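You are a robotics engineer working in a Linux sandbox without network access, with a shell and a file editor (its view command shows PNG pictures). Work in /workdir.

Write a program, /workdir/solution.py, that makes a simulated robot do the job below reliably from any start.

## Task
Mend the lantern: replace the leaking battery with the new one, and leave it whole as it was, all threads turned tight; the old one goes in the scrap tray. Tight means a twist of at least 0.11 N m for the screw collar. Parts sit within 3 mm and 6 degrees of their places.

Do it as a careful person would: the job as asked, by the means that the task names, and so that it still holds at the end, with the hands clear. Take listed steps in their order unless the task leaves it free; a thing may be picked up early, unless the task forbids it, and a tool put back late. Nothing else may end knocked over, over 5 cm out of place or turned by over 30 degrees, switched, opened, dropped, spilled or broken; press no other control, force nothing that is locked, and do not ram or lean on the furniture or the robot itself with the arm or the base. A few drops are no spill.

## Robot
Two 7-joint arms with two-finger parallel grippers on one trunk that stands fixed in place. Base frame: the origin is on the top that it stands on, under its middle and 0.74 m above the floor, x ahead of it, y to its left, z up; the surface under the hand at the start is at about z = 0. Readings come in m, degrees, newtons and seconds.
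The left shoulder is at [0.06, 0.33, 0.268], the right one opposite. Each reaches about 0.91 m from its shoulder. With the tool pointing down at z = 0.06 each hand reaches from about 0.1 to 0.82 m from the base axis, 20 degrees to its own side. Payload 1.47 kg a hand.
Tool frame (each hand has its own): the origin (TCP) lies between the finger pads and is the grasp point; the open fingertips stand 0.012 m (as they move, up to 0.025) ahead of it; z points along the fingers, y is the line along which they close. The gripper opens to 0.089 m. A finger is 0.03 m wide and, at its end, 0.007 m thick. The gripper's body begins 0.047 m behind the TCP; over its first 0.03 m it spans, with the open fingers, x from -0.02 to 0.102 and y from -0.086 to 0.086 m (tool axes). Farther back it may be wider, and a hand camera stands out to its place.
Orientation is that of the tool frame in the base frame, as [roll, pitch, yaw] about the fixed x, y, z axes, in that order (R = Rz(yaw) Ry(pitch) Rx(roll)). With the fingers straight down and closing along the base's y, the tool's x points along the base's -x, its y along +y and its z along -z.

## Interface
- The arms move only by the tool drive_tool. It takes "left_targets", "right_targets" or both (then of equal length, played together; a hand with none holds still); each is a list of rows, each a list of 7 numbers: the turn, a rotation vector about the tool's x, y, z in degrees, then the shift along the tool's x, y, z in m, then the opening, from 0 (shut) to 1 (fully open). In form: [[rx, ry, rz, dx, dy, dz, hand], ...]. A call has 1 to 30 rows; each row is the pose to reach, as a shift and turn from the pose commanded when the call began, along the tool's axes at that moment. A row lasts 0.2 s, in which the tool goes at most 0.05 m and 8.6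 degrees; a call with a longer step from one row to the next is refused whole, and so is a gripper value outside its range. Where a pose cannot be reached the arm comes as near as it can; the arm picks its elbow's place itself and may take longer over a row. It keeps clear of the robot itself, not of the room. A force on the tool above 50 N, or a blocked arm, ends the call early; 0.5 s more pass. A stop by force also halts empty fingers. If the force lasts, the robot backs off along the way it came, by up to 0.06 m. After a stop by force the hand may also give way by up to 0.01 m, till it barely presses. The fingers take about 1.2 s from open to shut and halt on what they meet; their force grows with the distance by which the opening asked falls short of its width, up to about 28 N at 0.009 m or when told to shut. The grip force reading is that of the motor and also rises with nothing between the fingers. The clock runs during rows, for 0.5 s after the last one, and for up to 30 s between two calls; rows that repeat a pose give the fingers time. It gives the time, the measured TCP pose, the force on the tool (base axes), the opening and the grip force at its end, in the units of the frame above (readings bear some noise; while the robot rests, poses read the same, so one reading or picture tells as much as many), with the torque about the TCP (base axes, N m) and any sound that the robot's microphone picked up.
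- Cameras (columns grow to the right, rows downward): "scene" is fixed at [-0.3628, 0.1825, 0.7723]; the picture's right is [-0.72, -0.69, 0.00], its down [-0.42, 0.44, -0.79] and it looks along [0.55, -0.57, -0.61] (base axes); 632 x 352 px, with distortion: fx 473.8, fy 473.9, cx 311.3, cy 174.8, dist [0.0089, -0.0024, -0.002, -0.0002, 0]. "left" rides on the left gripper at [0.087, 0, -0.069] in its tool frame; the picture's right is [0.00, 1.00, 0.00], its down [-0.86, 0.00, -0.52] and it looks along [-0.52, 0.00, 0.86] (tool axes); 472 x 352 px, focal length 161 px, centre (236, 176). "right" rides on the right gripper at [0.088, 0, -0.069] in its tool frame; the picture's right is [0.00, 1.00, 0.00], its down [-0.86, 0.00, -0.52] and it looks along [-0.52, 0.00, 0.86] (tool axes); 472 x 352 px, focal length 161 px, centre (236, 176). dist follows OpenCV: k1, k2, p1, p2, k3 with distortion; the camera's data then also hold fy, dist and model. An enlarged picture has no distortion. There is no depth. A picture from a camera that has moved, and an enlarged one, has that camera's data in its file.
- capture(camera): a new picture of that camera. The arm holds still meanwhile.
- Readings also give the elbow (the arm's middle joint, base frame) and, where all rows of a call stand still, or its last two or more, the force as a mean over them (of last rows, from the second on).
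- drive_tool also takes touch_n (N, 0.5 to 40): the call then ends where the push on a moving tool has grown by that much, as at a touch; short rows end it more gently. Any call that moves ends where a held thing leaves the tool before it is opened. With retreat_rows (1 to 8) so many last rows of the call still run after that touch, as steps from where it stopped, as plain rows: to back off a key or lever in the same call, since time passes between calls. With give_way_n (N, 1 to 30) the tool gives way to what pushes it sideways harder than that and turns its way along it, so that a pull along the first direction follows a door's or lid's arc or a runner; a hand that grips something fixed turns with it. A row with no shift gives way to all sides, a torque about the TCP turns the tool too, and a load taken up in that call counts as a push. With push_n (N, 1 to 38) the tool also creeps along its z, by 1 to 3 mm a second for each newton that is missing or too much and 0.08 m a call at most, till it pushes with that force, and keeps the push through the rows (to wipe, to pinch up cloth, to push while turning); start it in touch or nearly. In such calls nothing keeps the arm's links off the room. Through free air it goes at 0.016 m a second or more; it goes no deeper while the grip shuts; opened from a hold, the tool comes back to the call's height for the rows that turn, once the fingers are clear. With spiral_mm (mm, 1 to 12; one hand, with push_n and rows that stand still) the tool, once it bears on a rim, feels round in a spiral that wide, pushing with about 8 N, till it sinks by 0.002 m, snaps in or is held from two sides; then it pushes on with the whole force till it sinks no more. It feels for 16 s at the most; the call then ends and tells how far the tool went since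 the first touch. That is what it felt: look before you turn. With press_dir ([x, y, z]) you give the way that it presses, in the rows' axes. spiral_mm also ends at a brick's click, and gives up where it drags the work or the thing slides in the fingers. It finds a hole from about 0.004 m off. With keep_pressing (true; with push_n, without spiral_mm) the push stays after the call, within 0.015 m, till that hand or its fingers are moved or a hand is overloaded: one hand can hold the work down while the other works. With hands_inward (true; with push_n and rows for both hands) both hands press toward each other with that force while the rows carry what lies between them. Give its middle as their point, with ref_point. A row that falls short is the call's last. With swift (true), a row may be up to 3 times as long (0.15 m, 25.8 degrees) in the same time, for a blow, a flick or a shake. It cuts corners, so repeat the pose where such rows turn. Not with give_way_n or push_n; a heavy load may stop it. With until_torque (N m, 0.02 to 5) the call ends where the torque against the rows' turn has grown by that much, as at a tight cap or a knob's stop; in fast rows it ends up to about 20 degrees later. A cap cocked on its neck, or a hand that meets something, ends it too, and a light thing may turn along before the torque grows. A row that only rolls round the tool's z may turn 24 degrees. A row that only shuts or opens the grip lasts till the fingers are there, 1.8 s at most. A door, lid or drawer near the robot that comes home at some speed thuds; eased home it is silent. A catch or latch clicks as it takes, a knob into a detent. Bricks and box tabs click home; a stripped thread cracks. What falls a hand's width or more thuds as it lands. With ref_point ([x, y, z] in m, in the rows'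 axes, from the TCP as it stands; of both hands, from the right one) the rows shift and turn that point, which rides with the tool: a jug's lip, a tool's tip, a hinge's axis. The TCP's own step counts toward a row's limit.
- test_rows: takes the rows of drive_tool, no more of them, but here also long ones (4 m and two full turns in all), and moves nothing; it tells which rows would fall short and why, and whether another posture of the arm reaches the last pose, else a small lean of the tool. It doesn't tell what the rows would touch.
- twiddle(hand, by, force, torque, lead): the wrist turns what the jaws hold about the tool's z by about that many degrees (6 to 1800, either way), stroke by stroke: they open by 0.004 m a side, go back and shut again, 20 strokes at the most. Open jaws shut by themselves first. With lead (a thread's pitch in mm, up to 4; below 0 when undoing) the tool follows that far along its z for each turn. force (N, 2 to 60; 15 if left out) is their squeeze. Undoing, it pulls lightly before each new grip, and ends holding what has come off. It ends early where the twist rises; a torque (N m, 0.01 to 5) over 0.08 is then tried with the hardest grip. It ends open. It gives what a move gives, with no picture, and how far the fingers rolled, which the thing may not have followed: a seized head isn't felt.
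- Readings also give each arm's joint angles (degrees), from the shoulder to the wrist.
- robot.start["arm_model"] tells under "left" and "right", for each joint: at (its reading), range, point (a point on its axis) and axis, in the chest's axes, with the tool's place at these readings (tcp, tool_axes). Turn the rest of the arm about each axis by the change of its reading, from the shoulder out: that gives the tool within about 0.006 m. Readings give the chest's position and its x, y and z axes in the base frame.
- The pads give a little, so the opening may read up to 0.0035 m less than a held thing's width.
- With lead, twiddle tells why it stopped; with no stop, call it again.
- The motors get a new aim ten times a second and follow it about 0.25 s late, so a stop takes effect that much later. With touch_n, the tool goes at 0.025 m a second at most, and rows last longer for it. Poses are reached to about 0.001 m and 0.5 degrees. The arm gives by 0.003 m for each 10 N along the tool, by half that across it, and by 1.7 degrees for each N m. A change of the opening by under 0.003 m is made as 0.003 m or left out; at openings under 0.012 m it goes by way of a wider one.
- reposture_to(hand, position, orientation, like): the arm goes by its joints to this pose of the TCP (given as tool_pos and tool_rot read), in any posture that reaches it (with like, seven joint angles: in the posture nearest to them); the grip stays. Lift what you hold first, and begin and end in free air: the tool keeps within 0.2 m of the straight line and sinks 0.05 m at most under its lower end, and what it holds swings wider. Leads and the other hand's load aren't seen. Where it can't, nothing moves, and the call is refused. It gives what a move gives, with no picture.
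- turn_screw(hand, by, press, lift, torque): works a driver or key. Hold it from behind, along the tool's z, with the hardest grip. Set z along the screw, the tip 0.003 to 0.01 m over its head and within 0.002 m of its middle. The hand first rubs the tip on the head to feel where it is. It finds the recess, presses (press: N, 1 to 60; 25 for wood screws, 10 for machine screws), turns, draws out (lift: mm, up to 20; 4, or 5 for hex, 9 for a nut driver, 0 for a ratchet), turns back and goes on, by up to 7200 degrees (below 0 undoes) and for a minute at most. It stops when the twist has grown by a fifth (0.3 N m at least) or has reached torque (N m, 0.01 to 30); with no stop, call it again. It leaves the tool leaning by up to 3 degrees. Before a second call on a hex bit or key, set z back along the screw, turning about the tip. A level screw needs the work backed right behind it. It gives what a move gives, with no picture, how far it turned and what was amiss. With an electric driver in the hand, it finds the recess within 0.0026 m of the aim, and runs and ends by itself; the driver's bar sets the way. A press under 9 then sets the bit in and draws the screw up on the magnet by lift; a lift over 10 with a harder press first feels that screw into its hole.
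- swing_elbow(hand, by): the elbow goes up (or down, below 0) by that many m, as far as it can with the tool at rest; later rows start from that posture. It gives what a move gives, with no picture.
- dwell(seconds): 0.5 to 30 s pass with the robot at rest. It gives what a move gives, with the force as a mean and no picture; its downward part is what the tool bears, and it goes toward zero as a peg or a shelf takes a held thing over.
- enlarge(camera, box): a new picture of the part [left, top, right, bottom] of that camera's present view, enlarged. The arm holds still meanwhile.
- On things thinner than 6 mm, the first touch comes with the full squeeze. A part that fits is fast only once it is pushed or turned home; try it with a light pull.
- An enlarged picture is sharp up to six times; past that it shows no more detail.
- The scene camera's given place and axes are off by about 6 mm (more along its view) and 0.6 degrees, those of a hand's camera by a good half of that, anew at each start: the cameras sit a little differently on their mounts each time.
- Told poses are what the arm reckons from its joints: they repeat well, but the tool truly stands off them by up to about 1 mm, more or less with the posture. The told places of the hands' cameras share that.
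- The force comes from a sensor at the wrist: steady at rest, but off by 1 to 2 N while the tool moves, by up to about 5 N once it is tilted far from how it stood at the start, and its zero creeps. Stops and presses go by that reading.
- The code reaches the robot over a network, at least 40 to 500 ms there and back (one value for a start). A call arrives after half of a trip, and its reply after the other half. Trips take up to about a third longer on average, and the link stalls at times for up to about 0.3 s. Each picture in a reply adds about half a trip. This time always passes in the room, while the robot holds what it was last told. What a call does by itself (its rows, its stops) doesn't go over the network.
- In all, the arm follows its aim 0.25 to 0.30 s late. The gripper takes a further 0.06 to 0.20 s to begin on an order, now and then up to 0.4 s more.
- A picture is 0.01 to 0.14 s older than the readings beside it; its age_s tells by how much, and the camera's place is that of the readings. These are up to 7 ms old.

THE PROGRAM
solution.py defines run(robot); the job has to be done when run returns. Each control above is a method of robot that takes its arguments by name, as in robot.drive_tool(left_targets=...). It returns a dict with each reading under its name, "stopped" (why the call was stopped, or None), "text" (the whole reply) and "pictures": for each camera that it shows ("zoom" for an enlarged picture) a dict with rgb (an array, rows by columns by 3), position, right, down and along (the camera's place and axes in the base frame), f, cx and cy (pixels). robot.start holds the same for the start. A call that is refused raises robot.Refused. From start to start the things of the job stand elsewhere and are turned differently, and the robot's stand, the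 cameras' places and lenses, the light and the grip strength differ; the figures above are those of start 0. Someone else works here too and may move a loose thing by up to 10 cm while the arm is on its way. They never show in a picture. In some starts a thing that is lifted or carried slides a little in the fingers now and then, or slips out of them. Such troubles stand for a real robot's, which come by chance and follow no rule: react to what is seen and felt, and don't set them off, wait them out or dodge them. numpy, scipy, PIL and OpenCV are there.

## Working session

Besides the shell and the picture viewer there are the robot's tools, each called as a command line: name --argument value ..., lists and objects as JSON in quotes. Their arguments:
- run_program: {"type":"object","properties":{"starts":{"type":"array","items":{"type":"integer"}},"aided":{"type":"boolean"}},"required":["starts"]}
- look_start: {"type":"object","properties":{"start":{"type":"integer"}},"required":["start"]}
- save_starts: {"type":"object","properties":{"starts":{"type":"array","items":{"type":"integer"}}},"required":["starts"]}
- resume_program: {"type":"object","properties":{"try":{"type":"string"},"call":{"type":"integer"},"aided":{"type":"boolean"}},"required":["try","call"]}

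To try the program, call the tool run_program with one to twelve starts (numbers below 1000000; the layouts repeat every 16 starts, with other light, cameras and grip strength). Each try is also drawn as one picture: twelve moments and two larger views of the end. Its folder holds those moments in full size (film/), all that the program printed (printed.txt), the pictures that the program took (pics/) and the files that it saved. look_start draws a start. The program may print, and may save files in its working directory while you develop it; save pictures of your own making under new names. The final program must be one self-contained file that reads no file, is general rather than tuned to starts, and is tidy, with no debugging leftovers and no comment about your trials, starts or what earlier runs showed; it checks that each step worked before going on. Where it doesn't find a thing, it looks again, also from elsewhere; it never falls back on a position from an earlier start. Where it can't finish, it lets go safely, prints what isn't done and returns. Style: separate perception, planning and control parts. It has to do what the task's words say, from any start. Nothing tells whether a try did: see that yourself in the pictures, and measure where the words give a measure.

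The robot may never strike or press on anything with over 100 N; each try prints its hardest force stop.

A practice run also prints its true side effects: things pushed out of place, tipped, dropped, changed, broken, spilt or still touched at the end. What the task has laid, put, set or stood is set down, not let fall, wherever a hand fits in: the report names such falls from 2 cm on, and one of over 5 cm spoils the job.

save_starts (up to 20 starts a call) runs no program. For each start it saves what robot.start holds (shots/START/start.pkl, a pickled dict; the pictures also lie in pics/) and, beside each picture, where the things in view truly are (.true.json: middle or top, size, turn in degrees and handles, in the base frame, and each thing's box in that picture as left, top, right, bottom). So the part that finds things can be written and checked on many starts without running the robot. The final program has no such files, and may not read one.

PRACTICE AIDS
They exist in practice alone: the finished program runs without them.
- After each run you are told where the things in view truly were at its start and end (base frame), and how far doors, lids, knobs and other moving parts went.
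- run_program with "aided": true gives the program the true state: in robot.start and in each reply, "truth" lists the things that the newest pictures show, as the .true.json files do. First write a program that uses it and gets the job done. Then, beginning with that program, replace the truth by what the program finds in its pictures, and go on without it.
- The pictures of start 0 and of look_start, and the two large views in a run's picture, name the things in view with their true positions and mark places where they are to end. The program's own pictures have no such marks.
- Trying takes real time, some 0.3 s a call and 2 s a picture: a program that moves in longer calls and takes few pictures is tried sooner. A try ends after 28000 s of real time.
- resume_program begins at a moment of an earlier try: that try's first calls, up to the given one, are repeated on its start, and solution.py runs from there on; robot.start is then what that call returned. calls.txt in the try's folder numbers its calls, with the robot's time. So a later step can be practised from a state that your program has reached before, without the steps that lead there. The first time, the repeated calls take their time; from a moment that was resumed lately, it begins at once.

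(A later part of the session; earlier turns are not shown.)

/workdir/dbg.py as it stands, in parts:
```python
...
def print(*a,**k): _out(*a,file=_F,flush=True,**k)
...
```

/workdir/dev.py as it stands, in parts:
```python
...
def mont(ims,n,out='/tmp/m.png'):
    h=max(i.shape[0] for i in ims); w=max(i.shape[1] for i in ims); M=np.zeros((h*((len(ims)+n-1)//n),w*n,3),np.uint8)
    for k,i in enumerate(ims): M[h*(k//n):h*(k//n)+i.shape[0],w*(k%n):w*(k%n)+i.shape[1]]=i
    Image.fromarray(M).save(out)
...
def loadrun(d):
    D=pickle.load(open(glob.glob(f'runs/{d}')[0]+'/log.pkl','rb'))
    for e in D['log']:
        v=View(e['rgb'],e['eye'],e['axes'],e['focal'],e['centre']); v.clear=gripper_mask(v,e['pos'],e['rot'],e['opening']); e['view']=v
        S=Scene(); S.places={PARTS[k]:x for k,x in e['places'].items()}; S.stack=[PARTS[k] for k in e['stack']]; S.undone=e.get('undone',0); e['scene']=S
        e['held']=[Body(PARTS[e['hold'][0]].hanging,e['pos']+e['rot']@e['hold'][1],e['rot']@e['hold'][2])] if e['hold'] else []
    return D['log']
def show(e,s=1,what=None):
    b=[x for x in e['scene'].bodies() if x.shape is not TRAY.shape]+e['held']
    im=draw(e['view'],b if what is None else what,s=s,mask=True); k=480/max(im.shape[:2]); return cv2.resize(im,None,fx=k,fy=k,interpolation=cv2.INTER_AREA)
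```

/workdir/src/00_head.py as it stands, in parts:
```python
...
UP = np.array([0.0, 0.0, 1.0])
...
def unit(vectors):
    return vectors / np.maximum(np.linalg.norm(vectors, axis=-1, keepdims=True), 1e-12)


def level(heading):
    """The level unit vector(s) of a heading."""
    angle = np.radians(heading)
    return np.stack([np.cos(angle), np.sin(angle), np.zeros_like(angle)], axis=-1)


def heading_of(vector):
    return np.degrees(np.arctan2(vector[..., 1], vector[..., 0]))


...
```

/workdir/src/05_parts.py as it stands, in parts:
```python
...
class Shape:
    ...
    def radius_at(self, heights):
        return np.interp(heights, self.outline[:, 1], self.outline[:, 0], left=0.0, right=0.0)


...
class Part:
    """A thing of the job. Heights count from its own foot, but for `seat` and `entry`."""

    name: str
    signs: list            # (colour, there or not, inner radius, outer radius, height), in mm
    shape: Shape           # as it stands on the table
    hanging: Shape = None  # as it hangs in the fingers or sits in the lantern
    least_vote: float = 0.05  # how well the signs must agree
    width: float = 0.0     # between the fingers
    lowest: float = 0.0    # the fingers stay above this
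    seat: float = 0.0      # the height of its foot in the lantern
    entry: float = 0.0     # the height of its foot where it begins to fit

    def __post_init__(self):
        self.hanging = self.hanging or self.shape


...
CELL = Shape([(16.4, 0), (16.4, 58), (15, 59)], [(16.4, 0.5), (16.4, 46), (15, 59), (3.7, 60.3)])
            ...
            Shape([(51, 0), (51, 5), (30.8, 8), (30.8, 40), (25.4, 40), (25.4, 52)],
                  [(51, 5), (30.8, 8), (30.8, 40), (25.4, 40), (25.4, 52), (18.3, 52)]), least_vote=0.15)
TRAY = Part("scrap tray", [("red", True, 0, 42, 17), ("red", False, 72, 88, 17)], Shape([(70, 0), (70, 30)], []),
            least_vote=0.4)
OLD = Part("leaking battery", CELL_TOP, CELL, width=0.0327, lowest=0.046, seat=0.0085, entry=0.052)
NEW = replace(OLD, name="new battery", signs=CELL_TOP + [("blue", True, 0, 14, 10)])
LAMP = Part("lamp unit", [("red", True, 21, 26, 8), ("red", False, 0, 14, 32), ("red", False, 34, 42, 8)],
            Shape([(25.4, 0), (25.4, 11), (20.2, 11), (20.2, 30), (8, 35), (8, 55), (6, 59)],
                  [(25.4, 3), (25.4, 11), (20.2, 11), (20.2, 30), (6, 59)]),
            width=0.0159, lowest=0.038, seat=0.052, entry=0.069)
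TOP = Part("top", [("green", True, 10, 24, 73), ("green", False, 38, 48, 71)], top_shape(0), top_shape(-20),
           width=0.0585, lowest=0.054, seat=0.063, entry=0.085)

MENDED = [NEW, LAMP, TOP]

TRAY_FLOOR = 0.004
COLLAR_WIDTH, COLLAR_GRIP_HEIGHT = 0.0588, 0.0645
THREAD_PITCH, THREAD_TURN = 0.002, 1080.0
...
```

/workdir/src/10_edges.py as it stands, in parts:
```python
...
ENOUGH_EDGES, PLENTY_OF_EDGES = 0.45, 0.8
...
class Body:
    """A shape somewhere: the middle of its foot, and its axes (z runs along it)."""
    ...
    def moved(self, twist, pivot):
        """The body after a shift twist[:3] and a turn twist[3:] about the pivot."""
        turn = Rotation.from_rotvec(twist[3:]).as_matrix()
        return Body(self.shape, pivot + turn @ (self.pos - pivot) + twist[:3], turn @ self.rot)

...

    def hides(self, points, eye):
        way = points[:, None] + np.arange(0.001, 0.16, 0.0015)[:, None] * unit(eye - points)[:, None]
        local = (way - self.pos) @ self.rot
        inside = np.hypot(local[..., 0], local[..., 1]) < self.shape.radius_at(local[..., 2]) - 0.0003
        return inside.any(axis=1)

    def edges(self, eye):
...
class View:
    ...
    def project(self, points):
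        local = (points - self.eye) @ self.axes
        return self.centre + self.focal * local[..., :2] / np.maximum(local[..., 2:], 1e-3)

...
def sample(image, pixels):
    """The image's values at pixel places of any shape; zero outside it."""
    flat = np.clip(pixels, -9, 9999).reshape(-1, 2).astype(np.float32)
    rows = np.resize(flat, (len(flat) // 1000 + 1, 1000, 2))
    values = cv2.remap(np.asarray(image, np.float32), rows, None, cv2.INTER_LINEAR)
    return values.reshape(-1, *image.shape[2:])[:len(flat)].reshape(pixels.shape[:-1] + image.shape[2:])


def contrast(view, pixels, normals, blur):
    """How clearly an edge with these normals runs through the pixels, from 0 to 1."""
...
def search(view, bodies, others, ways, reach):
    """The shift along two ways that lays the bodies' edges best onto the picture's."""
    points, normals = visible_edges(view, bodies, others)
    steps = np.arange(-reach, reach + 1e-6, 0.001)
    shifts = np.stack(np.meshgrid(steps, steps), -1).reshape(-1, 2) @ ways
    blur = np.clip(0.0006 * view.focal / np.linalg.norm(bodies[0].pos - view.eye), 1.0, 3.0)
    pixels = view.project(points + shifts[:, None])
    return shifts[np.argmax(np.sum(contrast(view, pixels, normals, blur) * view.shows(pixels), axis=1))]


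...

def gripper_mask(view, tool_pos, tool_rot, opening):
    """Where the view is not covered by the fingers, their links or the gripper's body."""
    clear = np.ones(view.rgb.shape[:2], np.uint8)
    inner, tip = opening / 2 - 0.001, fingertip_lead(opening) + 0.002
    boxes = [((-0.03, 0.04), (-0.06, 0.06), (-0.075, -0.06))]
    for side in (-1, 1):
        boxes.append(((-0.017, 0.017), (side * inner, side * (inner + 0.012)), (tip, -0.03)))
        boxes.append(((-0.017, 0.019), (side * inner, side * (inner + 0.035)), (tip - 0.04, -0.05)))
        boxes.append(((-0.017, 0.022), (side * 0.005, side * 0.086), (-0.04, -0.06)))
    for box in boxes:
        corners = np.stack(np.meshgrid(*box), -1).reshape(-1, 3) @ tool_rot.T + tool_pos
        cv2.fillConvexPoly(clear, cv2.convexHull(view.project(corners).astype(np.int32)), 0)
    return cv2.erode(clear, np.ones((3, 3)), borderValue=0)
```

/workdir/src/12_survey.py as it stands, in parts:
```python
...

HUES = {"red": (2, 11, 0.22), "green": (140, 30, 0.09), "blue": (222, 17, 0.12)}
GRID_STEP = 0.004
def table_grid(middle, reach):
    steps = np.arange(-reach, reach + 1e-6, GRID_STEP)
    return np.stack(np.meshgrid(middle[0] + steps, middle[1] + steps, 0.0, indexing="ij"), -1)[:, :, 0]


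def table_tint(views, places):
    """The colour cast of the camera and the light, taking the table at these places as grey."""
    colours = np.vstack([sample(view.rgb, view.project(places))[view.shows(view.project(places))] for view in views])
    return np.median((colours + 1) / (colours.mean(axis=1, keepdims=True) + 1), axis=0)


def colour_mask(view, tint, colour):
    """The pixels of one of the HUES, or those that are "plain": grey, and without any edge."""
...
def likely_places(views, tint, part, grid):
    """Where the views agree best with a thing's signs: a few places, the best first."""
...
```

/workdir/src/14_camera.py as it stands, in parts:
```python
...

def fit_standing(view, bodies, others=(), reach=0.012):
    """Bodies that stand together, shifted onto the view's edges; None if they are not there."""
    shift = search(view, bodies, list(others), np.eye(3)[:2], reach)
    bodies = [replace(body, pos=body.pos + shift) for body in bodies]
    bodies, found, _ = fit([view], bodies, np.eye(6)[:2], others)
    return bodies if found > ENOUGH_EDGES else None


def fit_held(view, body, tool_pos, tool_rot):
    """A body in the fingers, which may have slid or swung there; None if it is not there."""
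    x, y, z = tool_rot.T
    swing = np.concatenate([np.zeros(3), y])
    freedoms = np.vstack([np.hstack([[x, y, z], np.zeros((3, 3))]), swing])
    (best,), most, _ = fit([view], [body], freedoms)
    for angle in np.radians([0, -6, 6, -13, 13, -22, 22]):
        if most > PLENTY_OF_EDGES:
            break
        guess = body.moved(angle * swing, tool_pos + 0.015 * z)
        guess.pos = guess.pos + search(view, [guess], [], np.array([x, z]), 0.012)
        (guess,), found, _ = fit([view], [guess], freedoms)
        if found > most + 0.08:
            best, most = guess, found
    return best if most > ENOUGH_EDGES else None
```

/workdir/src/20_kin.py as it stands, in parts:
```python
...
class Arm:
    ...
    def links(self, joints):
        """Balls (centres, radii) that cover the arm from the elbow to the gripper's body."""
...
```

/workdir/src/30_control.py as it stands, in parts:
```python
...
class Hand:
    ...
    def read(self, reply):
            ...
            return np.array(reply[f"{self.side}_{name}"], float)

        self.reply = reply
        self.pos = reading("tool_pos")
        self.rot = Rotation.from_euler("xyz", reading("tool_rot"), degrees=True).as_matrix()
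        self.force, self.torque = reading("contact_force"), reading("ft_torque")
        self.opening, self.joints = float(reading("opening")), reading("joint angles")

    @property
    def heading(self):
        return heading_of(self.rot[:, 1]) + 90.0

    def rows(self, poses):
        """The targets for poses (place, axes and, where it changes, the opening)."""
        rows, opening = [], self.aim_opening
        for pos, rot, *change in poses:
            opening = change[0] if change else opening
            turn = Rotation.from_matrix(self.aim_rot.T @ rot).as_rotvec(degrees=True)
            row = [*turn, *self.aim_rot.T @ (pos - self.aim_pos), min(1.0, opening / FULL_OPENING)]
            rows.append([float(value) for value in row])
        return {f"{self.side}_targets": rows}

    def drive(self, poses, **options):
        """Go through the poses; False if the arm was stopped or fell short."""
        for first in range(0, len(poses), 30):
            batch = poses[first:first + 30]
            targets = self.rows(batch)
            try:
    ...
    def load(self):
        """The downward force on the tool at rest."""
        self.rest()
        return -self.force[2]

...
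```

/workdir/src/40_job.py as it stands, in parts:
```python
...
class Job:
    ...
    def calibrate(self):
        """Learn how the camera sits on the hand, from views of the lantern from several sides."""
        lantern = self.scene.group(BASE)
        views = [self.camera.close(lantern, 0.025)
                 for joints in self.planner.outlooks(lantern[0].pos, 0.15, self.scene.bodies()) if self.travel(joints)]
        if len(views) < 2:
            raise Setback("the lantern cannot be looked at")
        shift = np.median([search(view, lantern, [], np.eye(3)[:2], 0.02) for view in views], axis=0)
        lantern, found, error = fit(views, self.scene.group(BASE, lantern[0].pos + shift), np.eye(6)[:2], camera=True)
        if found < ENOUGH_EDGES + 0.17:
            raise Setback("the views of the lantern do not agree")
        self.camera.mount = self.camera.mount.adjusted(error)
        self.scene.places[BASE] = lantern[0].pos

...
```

View /tmp/m.png

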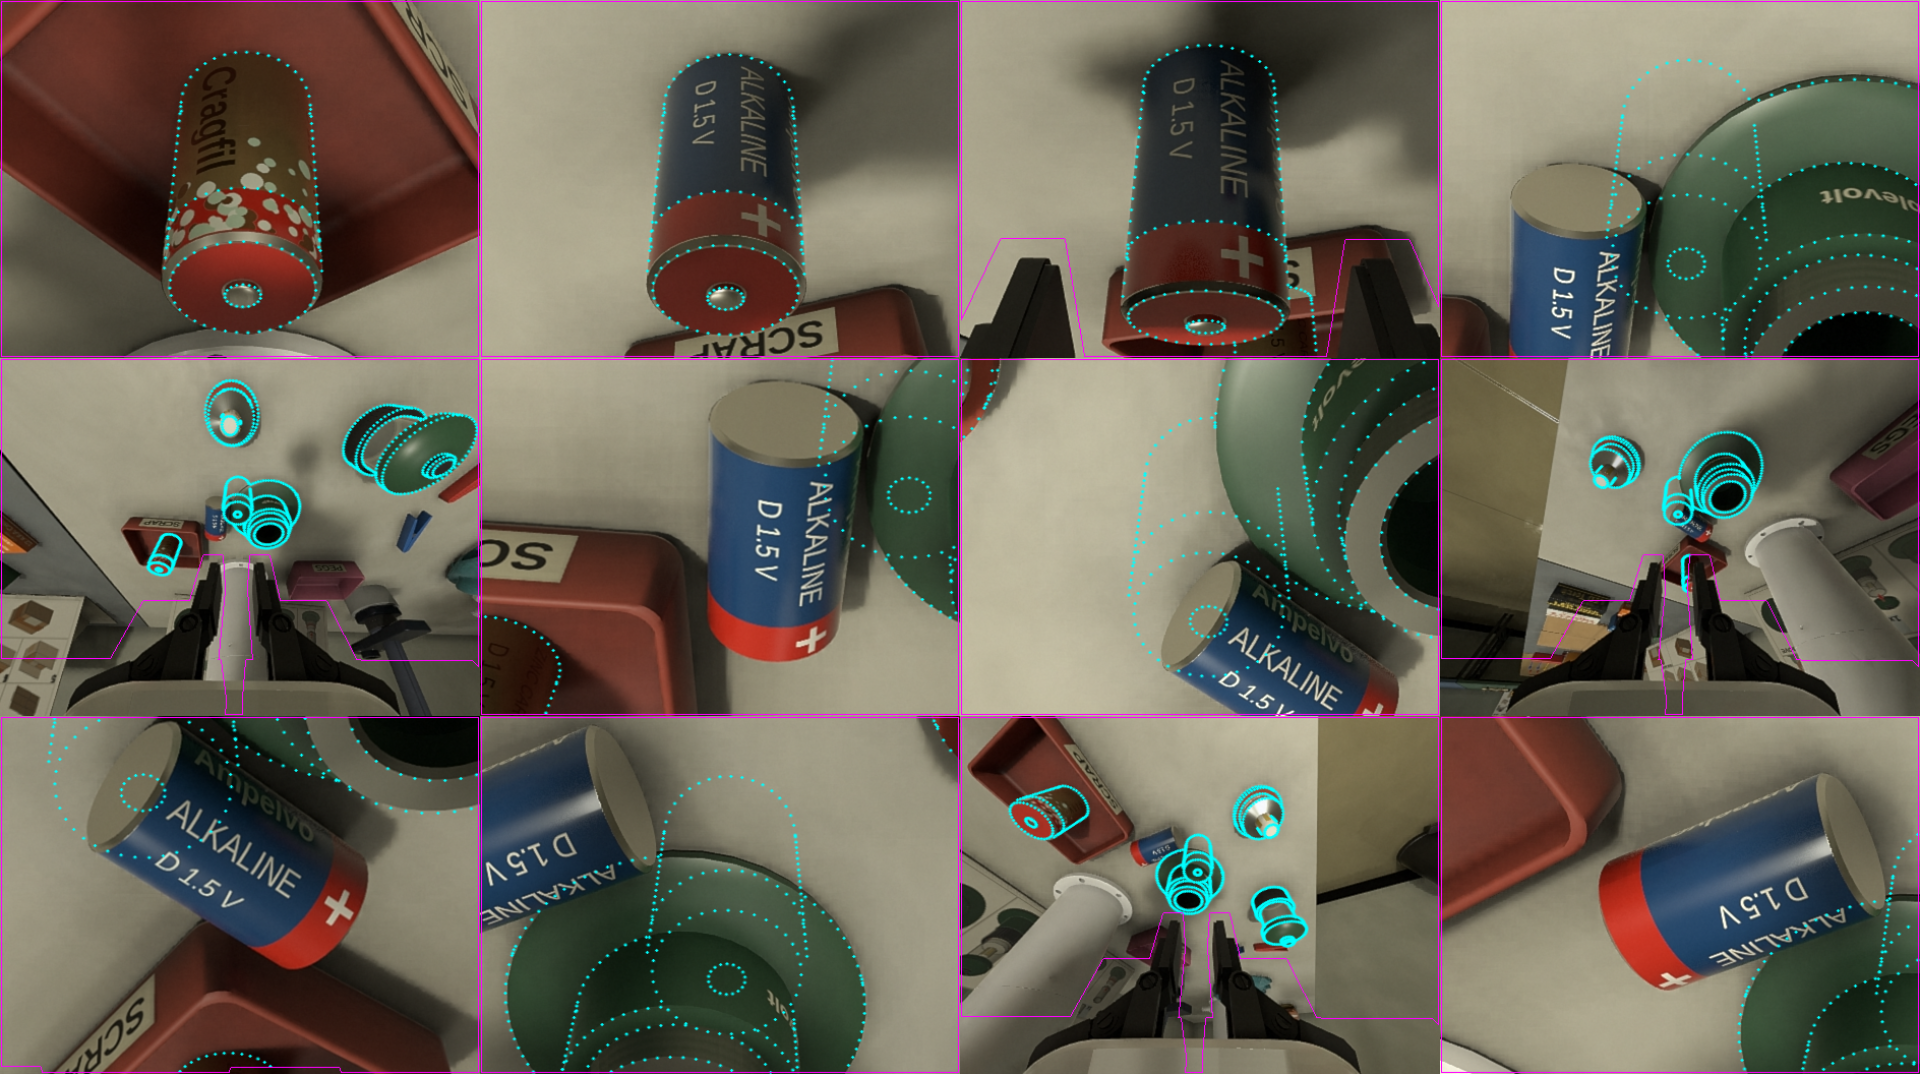

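```bash
cd /workdir && cat > /tmp/a.py <<'E'
exec(open('/workdir/dev.py').read())
import re
for d in sorted(glob.glob('runs/019_start*')):
    L=loadrun(d[5:]); T=L[-1]['truth']
    # hue of old battery when standing in tray
    out=[]
    views=[e['view'] for e in L[:14]]
    foot=np.array([0.06,np.sign(L[0]['pos'][1])*0.33,0]); grid=table_grid(foot+[0.1,0,0],0.42)
    tint=table_tint(views,grid[np.linalg.norm(grid-foot,axis=-1)<0.3][::7])
    for e in L:
        if OLD in e['scene'].places and e['focal']>300 and not e['hold']:
            p=e['scene'].places[OLD]; v=e['view']; u=v.project(p+0.03*UP)
            if 100<u[0]<370 and 80<u[1]<270:
                f=unit((v.eye-p)*[1,1,0]); pts=np.array([p+0.0164*level(heading_of(f)+a)+h*UP for a in range(-50,51,10) for h in np.arange(0.005,0.035,0.003)])
                im=cv2.GaussianBlur((v.rgb/tint).astype(np.float32),(0,0),0.7); hsv=cv2.cvtColor(im,cv2.COLOR_RGB2HSV)
                out.append(np.median(sample(hsv,v.project(pts)),axis=0).round(2))
    print(d,T['scrap tray']['size'],out[:2])
print(L[0]['truth'].keys())
sh={}
for f in glob.glob('runs/01[89]_start*/dbg.txt'):
    for m in re.finditer(r'see#\d+ (.*?) True (\S+)',open(f).read()): sh.setdefault(m[1],[]).append(float(m[2]))
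for k,v in sh.items(): print(k,len(v),np.sort(v)[:8],np.median(v))
D=pickle.load(open('shots/'+sorted(os.listdir('shots'))[0]+'/start.pkl','rb')); print(D['arm_model']['left']['range'])
E
python /tmp/a.py; cat stats.py
```

```text
runs/019_start50 [0.11, 0.09, 0.03] [array([27.96,  0.59, 55.19], dtype=float32), array([23.32,  0.58, 66.4 ], dtype=float32)]
runs/019_start52 [0.11, 0.09, 0.03] [array([23.45,  0.68, 43.01], dtype=float32), array([18.91,  0.62, 70.08], dtype=float32)]
runs/019_start53 [0.11, 0.09, 0.03] [array([25.16,  0.58, 57.38], dtype=float32), array([22.95,  0.58, 64.73], dtype=float32)]
runs/019_start54 [0.11, 0.09, 0.03] [array([24.54,  0.66, 39.92], dtype=float32), array([19.09,  0.63, 59.97], dtype=float32)]
runs/019_start55 [0.11, 0.09, 0.03] [array([25.55,  0.6 , 50.71], dtype=float32), array([22.68,  0.61, 55.17], dtype=float32)]
runs/019_start56 [0.11, 0.09, 0.03] [array([27.22,  0.58, 56.47], dtype=float32)]
runs/019_start57 [0.11, 0.09, 0.03] [array([25.37,  0.73, 36.69], dtype=float32), array([23.68,  0.61, 63.09], dtype=float32)]
runs/019_start58 [0.11, 0.09, 0.03] [array([22.97,  0.57, 65.84], dtype=float32), array([19.53,  0.59, 66.73], dtype=float32)]
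runs/019_start59 [0.11, 0.09, 0.03] [array([24.03,  0.58, 58.58], dtype=float32), array([20.27,  0.58, 69.26], dtype=float32)]
runs/019_start60 [0.11, 0.09, 0.03] [array([23.58,  0.69, 40.15], dtype=float32), array([22.99,  0.6 , 61.78], dtype=float32)]
runs/019_start61 [0.11, 0.09, 0.03] [array([20.39,  0.75, 36.88], dtype=float32), array([17.57,  0.71, 48.13], dtype=float32)]
runs/019_start62 [0.11, 0.09, 0.03] [array([23.03,  0.61, 53.97], dtype=float32), array([19.79,  0.56, 78.02], dtype=float32)]
dict_keys(['lantern base', 'new battery', 'lamp unit', 'reflector', 'lantern globe', 'screw collar', 'lantern hood', 'adaptor box', 'cell box', 'night lamp box', 'torch box', 'carton leaflet', 'scrap tray', 'candle box', 'brown carton left top flap', 'teal t-shirt', 'clothes peg', 'peg tub'])
lantern 393 [0.55 0.59 0.6  0.6  0.61 0.61 0.62 0.63] 0.86
top 67 [0.84 0.85 0.85 0.85 0.85 0.86 0.86 0.86] 0.9
lamp unit 67 [0.82 0.84 0.84 0.86 0.87 0.88 0.88 0.88] 0.92
leaking battery 34 [0.89 0.91 0.92 0.93 0.93 0.94 0.95 0.95] 0.96
new battery 58 [0.91 0.91 0.93 0.93 0.93 0.93 0.93 0.93] 0.96
[[-175.0, 175.0], [-116.0, 118.0], [-175.0, 175.0], [-3.0, 181.0], [-175.0, 175.0], [-95.0, 178.0], [-175.0, 175.0]]
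import re,sys,glob,numpy as np
for d in sorted(sum([glob.glob(f'runs/{a}_*') for a in sys.argv[1:]],[])):
    L=open(d+'/dbg.txt').read().split('\n'); print('##',d)
    for l in L:
        m=re.match(r'\s+held#(\d+) ([\d.]+) change \[(.*?)\] lean ([\d.]+) err (.*)',l)
        if m:
            ch=np.array(m[3].split(),float); e=re.search(r'\[(.*?)\]',m[5]); e=np.array(e[1].split(','),float) if e else np.zeros(3)
            if float(m[2])<0.7 or np.abs(ch).max()>1.5 or float(m[4])>2 or np.abs(e).max()>1.3: print(l[:150])
        m=re.match(r'\s+see#(\d+) (.*) (True|False) ([\d.]+) moved \[(.*?)\] err (.*)',l)
        if m:
            e=np.array(m[6].strip('[]').split(),float) if m[6]!='None' else np.zeros(2)
            if float(m[4])<0.6 or np.abs(e).max()>1.3: print(l[:150])
        if any(w in l for w in('MOVED','REFUSED','text t','lower False','trying again','Trouble','Error','Not done')) or ('stop t' in l and 'as much as was asked' not in l): print(l[:170])
```

```bash
cd /workdir && rm -rf old2 && cp -r src old2 && python - <<'E'
import re
def sub(f,a,b,n=1):
    s=open('src/'+f).read(); assert s.count(a)>=1,(f,a); 
    if n==1: assert s.count(a)==1,(f,a,s.count(a))
    open('src/'+f,'w').write(s.replace(a,b))
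# parts
sub('05_parts.py','''    least_vote: float = 0.05  # how well the signs must agree
''','''    least_vote: float = 0.05   # how well the signs must agree
    least_edges: float = 0.62  # the share of its edges that must be found
''')
sub('05_parts.py','(25.4, 52), (18.3, 52)]), least_vote=0.15)','(25.4, 52), (18.3, 52)]),\n            least_vote=0.15, least_edges=0.45)')
sub('05_parts.py','''MENDED = [NEW, LAMP, TOP]
''','''MENDED = [NEW, LAMP, TOP]
LYING = {part: replace(part, signs=[(colour, True, 0, 11, 24), (colour, False, 40, 50, 16)], least_vote=0.25)
         for part, colour in ((OLD, "brown"), (NEW, "blue"))}
''')
# edges
sub('10_edges.py','''    def hides(self, points, eye):
        way = points[:, None] + np.arange(0.001, 0.16, 0.0015)[:, None] * unit(eye - points)[:, None]
        local = (way - self.pos) @ self.rot
        inside = np.hypot(local[..., 0], local[..., 1]) < self.shape.radius_at(local[..., 2]) - 0.0003
        return inside.any(axis=1)
''','''    @property
    def middle(self):
        return self.pos + self.shape.top / 2 * self.rot[:, 2]

    def contains(self, points):
        local = (points - self.pos) @ self.rot
        return np.hypot(local[..., 0], local[..., 1]) < self.shape.radius_at(local[..., 2]) - 0.0003

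    def hides(self, points, eye):
        way = points[:, None] + np.arange(0.001, 0.16, 0.0015)[:, None] * unit(eye - points)[:, None]
        return self.contains(way).any(axis=1)
''')
sub('10_edges.py','''    """The shift along two ways that lays the bodies' edges best onto the picture's."""''','''    """The shift along two ways that lays the bodies' edges best onto the picture's, and its score."""''')
sub('10_edges.py','''    return shifts[np.argmax(np.sum(contrast(view, pixels, normals, blur) * view.shows(pixels), axis=1))]
''','''    scores = np.sum(contrast(view, pixels, normals, blur) * view.shows(pixels), axis=1)
    return shifts[np.argmax(scores)], scores.max()
''')
sub('10_edges.py','''def gripper_mask(view, tool_pos, tool_rot, opening):
    """Where the view is not covered by the fingers, their links or the gripper's body."""
    clear = np.ones(view.rgb.shape[:2], np.uint8)
    inner, tip''','''def gripper_boxes(opening):
    """Boxes (x, y and z spans in the tool frame) that cover the gripper's body, fingers and links."""
    inner, tip''')
sub('10_edges.py','''    for box in boxes:
        corners''','''    return boxes


def gripper_mask(view, tool_pos, tool_rot, opening):
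    """Where the view is not covered by the gripper."""
    clear = np.ones(view.rgb.shape[:2], np.uint8)
    for box in gripper_boxes(opening):
        corners''')
sub('12_survey.py','"green": (140, 30, 0.09), "blue"','"brown": (29, 13, 0.35), "green": (140, 30, 0.09), "blue"')
sub('14_camera.py','''def fit_standing(view, bodies, others=(), reach=0.012):
    """Bodies that stand together, shifted onto the view's edges; None if they are not there."""
    shift = search(view, bodies, list(others), np.eye(3)[:2], reach)
    bodies = [replace(body, pos=body.pos + shift) for body in bodies]
    bodies, found, _ = fit([view], bodies, np.eye(6)[:2], others)
    return bodies if found > ENOUGH_EDGES else None
''','''def fit_standing(view, bodies, others):
    """The place of bodies that stand together, and the share of their edges that the view shows there."""
    shift, _ = search(view, bodies, others, np.eye(3)[:2], 0.012)
    bodies, found, _ = fit([view], [replace(body, pos=body.pos + shift) for body in bodies], np.eye(6)[:2], others)
    return bodies[0].pos, found


def lying_cell(place, heading):
    """A battery on its side with its middle over a place, and its top toward the heading."""
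    along = level(heading)
    return Body(CELL, place + CELL.radius * UP - CELL.top / 2 * along, np.stack([np.cross(UP, along), UP, along], 1))


def fit_lying(view, tint, part, place, others):
    """A battery that lies near a place; None if it is not there. Its red band tells which end is its top."""
    headings = np.arange(0.0, 180.0, 6.0)
    shifts, scores = zip(*[search(view, [lying_cell(place, heading)], others, np.eye(3)[:2], 0.018)
                           for heading in headings])
    best = np.argmax(scores)
    (body,), _, _ = fit([view], [lying_cell(place + shifts[best], headings[best])], np.eye(6)[[0, 1, 5]], others)

    def shows(cell, colour, low, high):
        skin = cell.pos + np.outer(np.linspace(low, high, 9), cell.rot[:, 2]) + CELL.radius * UP
        return sample(colour_mask(view, tint, colour), view.project(skin)).mean()

    turned = body.moved(np.array([0, 0, 0, 0, 0, np.pi]), body.middle)
    body = max(body, turned, key=lambda cell: shows(cell, "red", 0.048, 0.056))
    (body,), found, _ = fit([view], [body], np.eye(6)[[0, 1, 5]], others)
    return body if found > part.least_edges and shows(body, LYING[part].signs[0][0], 0.004, 0.04) > 0.2 else None
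''')
sub('14_camera.py','guess.pos + search(view, [guess], [], np.array([x, z]), 0.012)','guess.pos + search(view, [guess], [], np.array([x, z]), 0.012)[0]')
sub('40_job.py','np.median([search(view, lantern, [], np.eye(3)[:2], 0.02) for view','np.median([search(view, lantern, [], np.eye(3)[:2], 0.02)[0] for view')
E
cat > /tmp/a.py <<'E'
exec(open('/workdir/dev.py').read())
L=loadrun('019_start56')
views=[e['view'] for e in L[:14]]
foot=np.array([0.06,np.sign(L[0]['pos'][1])*0.33,0]); grid=table_grid(foot+[0.1,0,0],0.42)
tint=table_tint(views,grid[np.linalg.norm(grid-foot,axis=-1)<0.3][::7])
_fit=fit
def fit(*a,**k):
    r=_fit(*a,**k); F.append(round(r[1],2)); return r
true=np.array([0.226,0.375,0]); ims=[]
for i in (37,40,43,53,56,59):
    print(i,[ (p-true).round(3) for p in likely_places([L[i]['view']],tint,LYING[NEW],table_grid(true,0.14))],[ (p-true).round(3) for p in likely_places([L[i]['view']],tint,LYING[OLD],table_grid(true,0.14))])
for p in (NEW,OLD): print([ (p-true).round(3) for p in likely_places([e['view'] for e in L[45:52]],tint,LYING[p],grid)])
for i in (38,41,44,52,55,58,68,71):
    e=L[i]; F=[]; t=time.time(); others=e['scene'].bodies(but=NEW)
    b=fit_lying(e['view'],tint,NEW,true+[0.008,-0.01,0],others)
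    print(i,F,b and ((b.middle).round(4),heading_of(b.rot[:,2])),round(time.time()-t,1))
    ims.append(show(e,what=[b] if b else []))
mont(ims,4)
E
python /tmp/a.py
```

```text
37 [array([ 0.001, -0.   ,  0.   ])] [array([-0.059,  0.078,  0.   ])]
40 [array([ 0.003, -0.001,  0.   ])] [array([-0.054,  0.076,  0.   ]), array([-0.044,  0.058,  0.   ])]
43 [array([0.004, 0.002, 0.   ]), array([ 0.123, -0.006,  0.   ]), array([0.026, 0.018, 0.   ])] [array([-0.051,  0.08 ,  0.   ])]
53 [array([0.002, 0.002, 0.   ])] [array([-0.051,  0.077,  0.   ])]
56 [array([ 0.002, -0.001,  0.   ])] [array([-0.062,  0.081,  0.   ])]
59 [array([0.007, 0.003, 0.   ]), array([ 0.124, -0.008,  0.   ]), array([0.028, 0.02 , 0.   ])] [array([-0.048,  0.084,  0.   ])]
[array([0.009, 0.   , 0.   ]), array([ 0.004, -0.303,  0.   ]), array([-0.235, -0.417,  0.   ])]
[array([-0.058,  0.087,  0.   ]), array([-0.054,  0.335,  0.   ]), array([-0.014,  0.331,  0.   ])]
38 [np.float64(0.98), np.float64(0.98)] (array([0.2262, 0.3744, 0.0164]), np.float64(175.70521650302356)) 1.9
41 [np.float64(1.0), np.float64(1.0)] (array([0.2262, 0.3744, 0.0164]), np.float64(175.46580893407392)) 1.4
44 [np.float64(0.95), np.float64(0.97)] (array([0.2265, 0.3747, 0.0164]), np.float64(176.08755101585584)) 2.0
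52 [np.float64(0.97), np.float64(0.98)] (array([0.2261, 0.3748, 0.0164]), np.float64(175.80622270438573)) 2.1
55 [np.float64(0.95), np.float64(0.93)] (array([0.2262, 0.3751, 0.0164]), np.float64(175.58999360653922)) 1.4
58 [np.float64(0.51), np.float64(0.66)] (array([0.2268, 0.3768, 0.0164]), np.float64(-179.36643434530743)) 2.2
68 [np.float64(0.94), np.float64(0.94)] (array([0.2265, 0.3747, 0.0164]), np.float64(175.84663593041958)) 1.9
71 [np.float64(0.92), np.float64(0.97)] (array([0.2261, 0.3751, 0.0164]), np.float64(175.5459185270698)) 1.4
```

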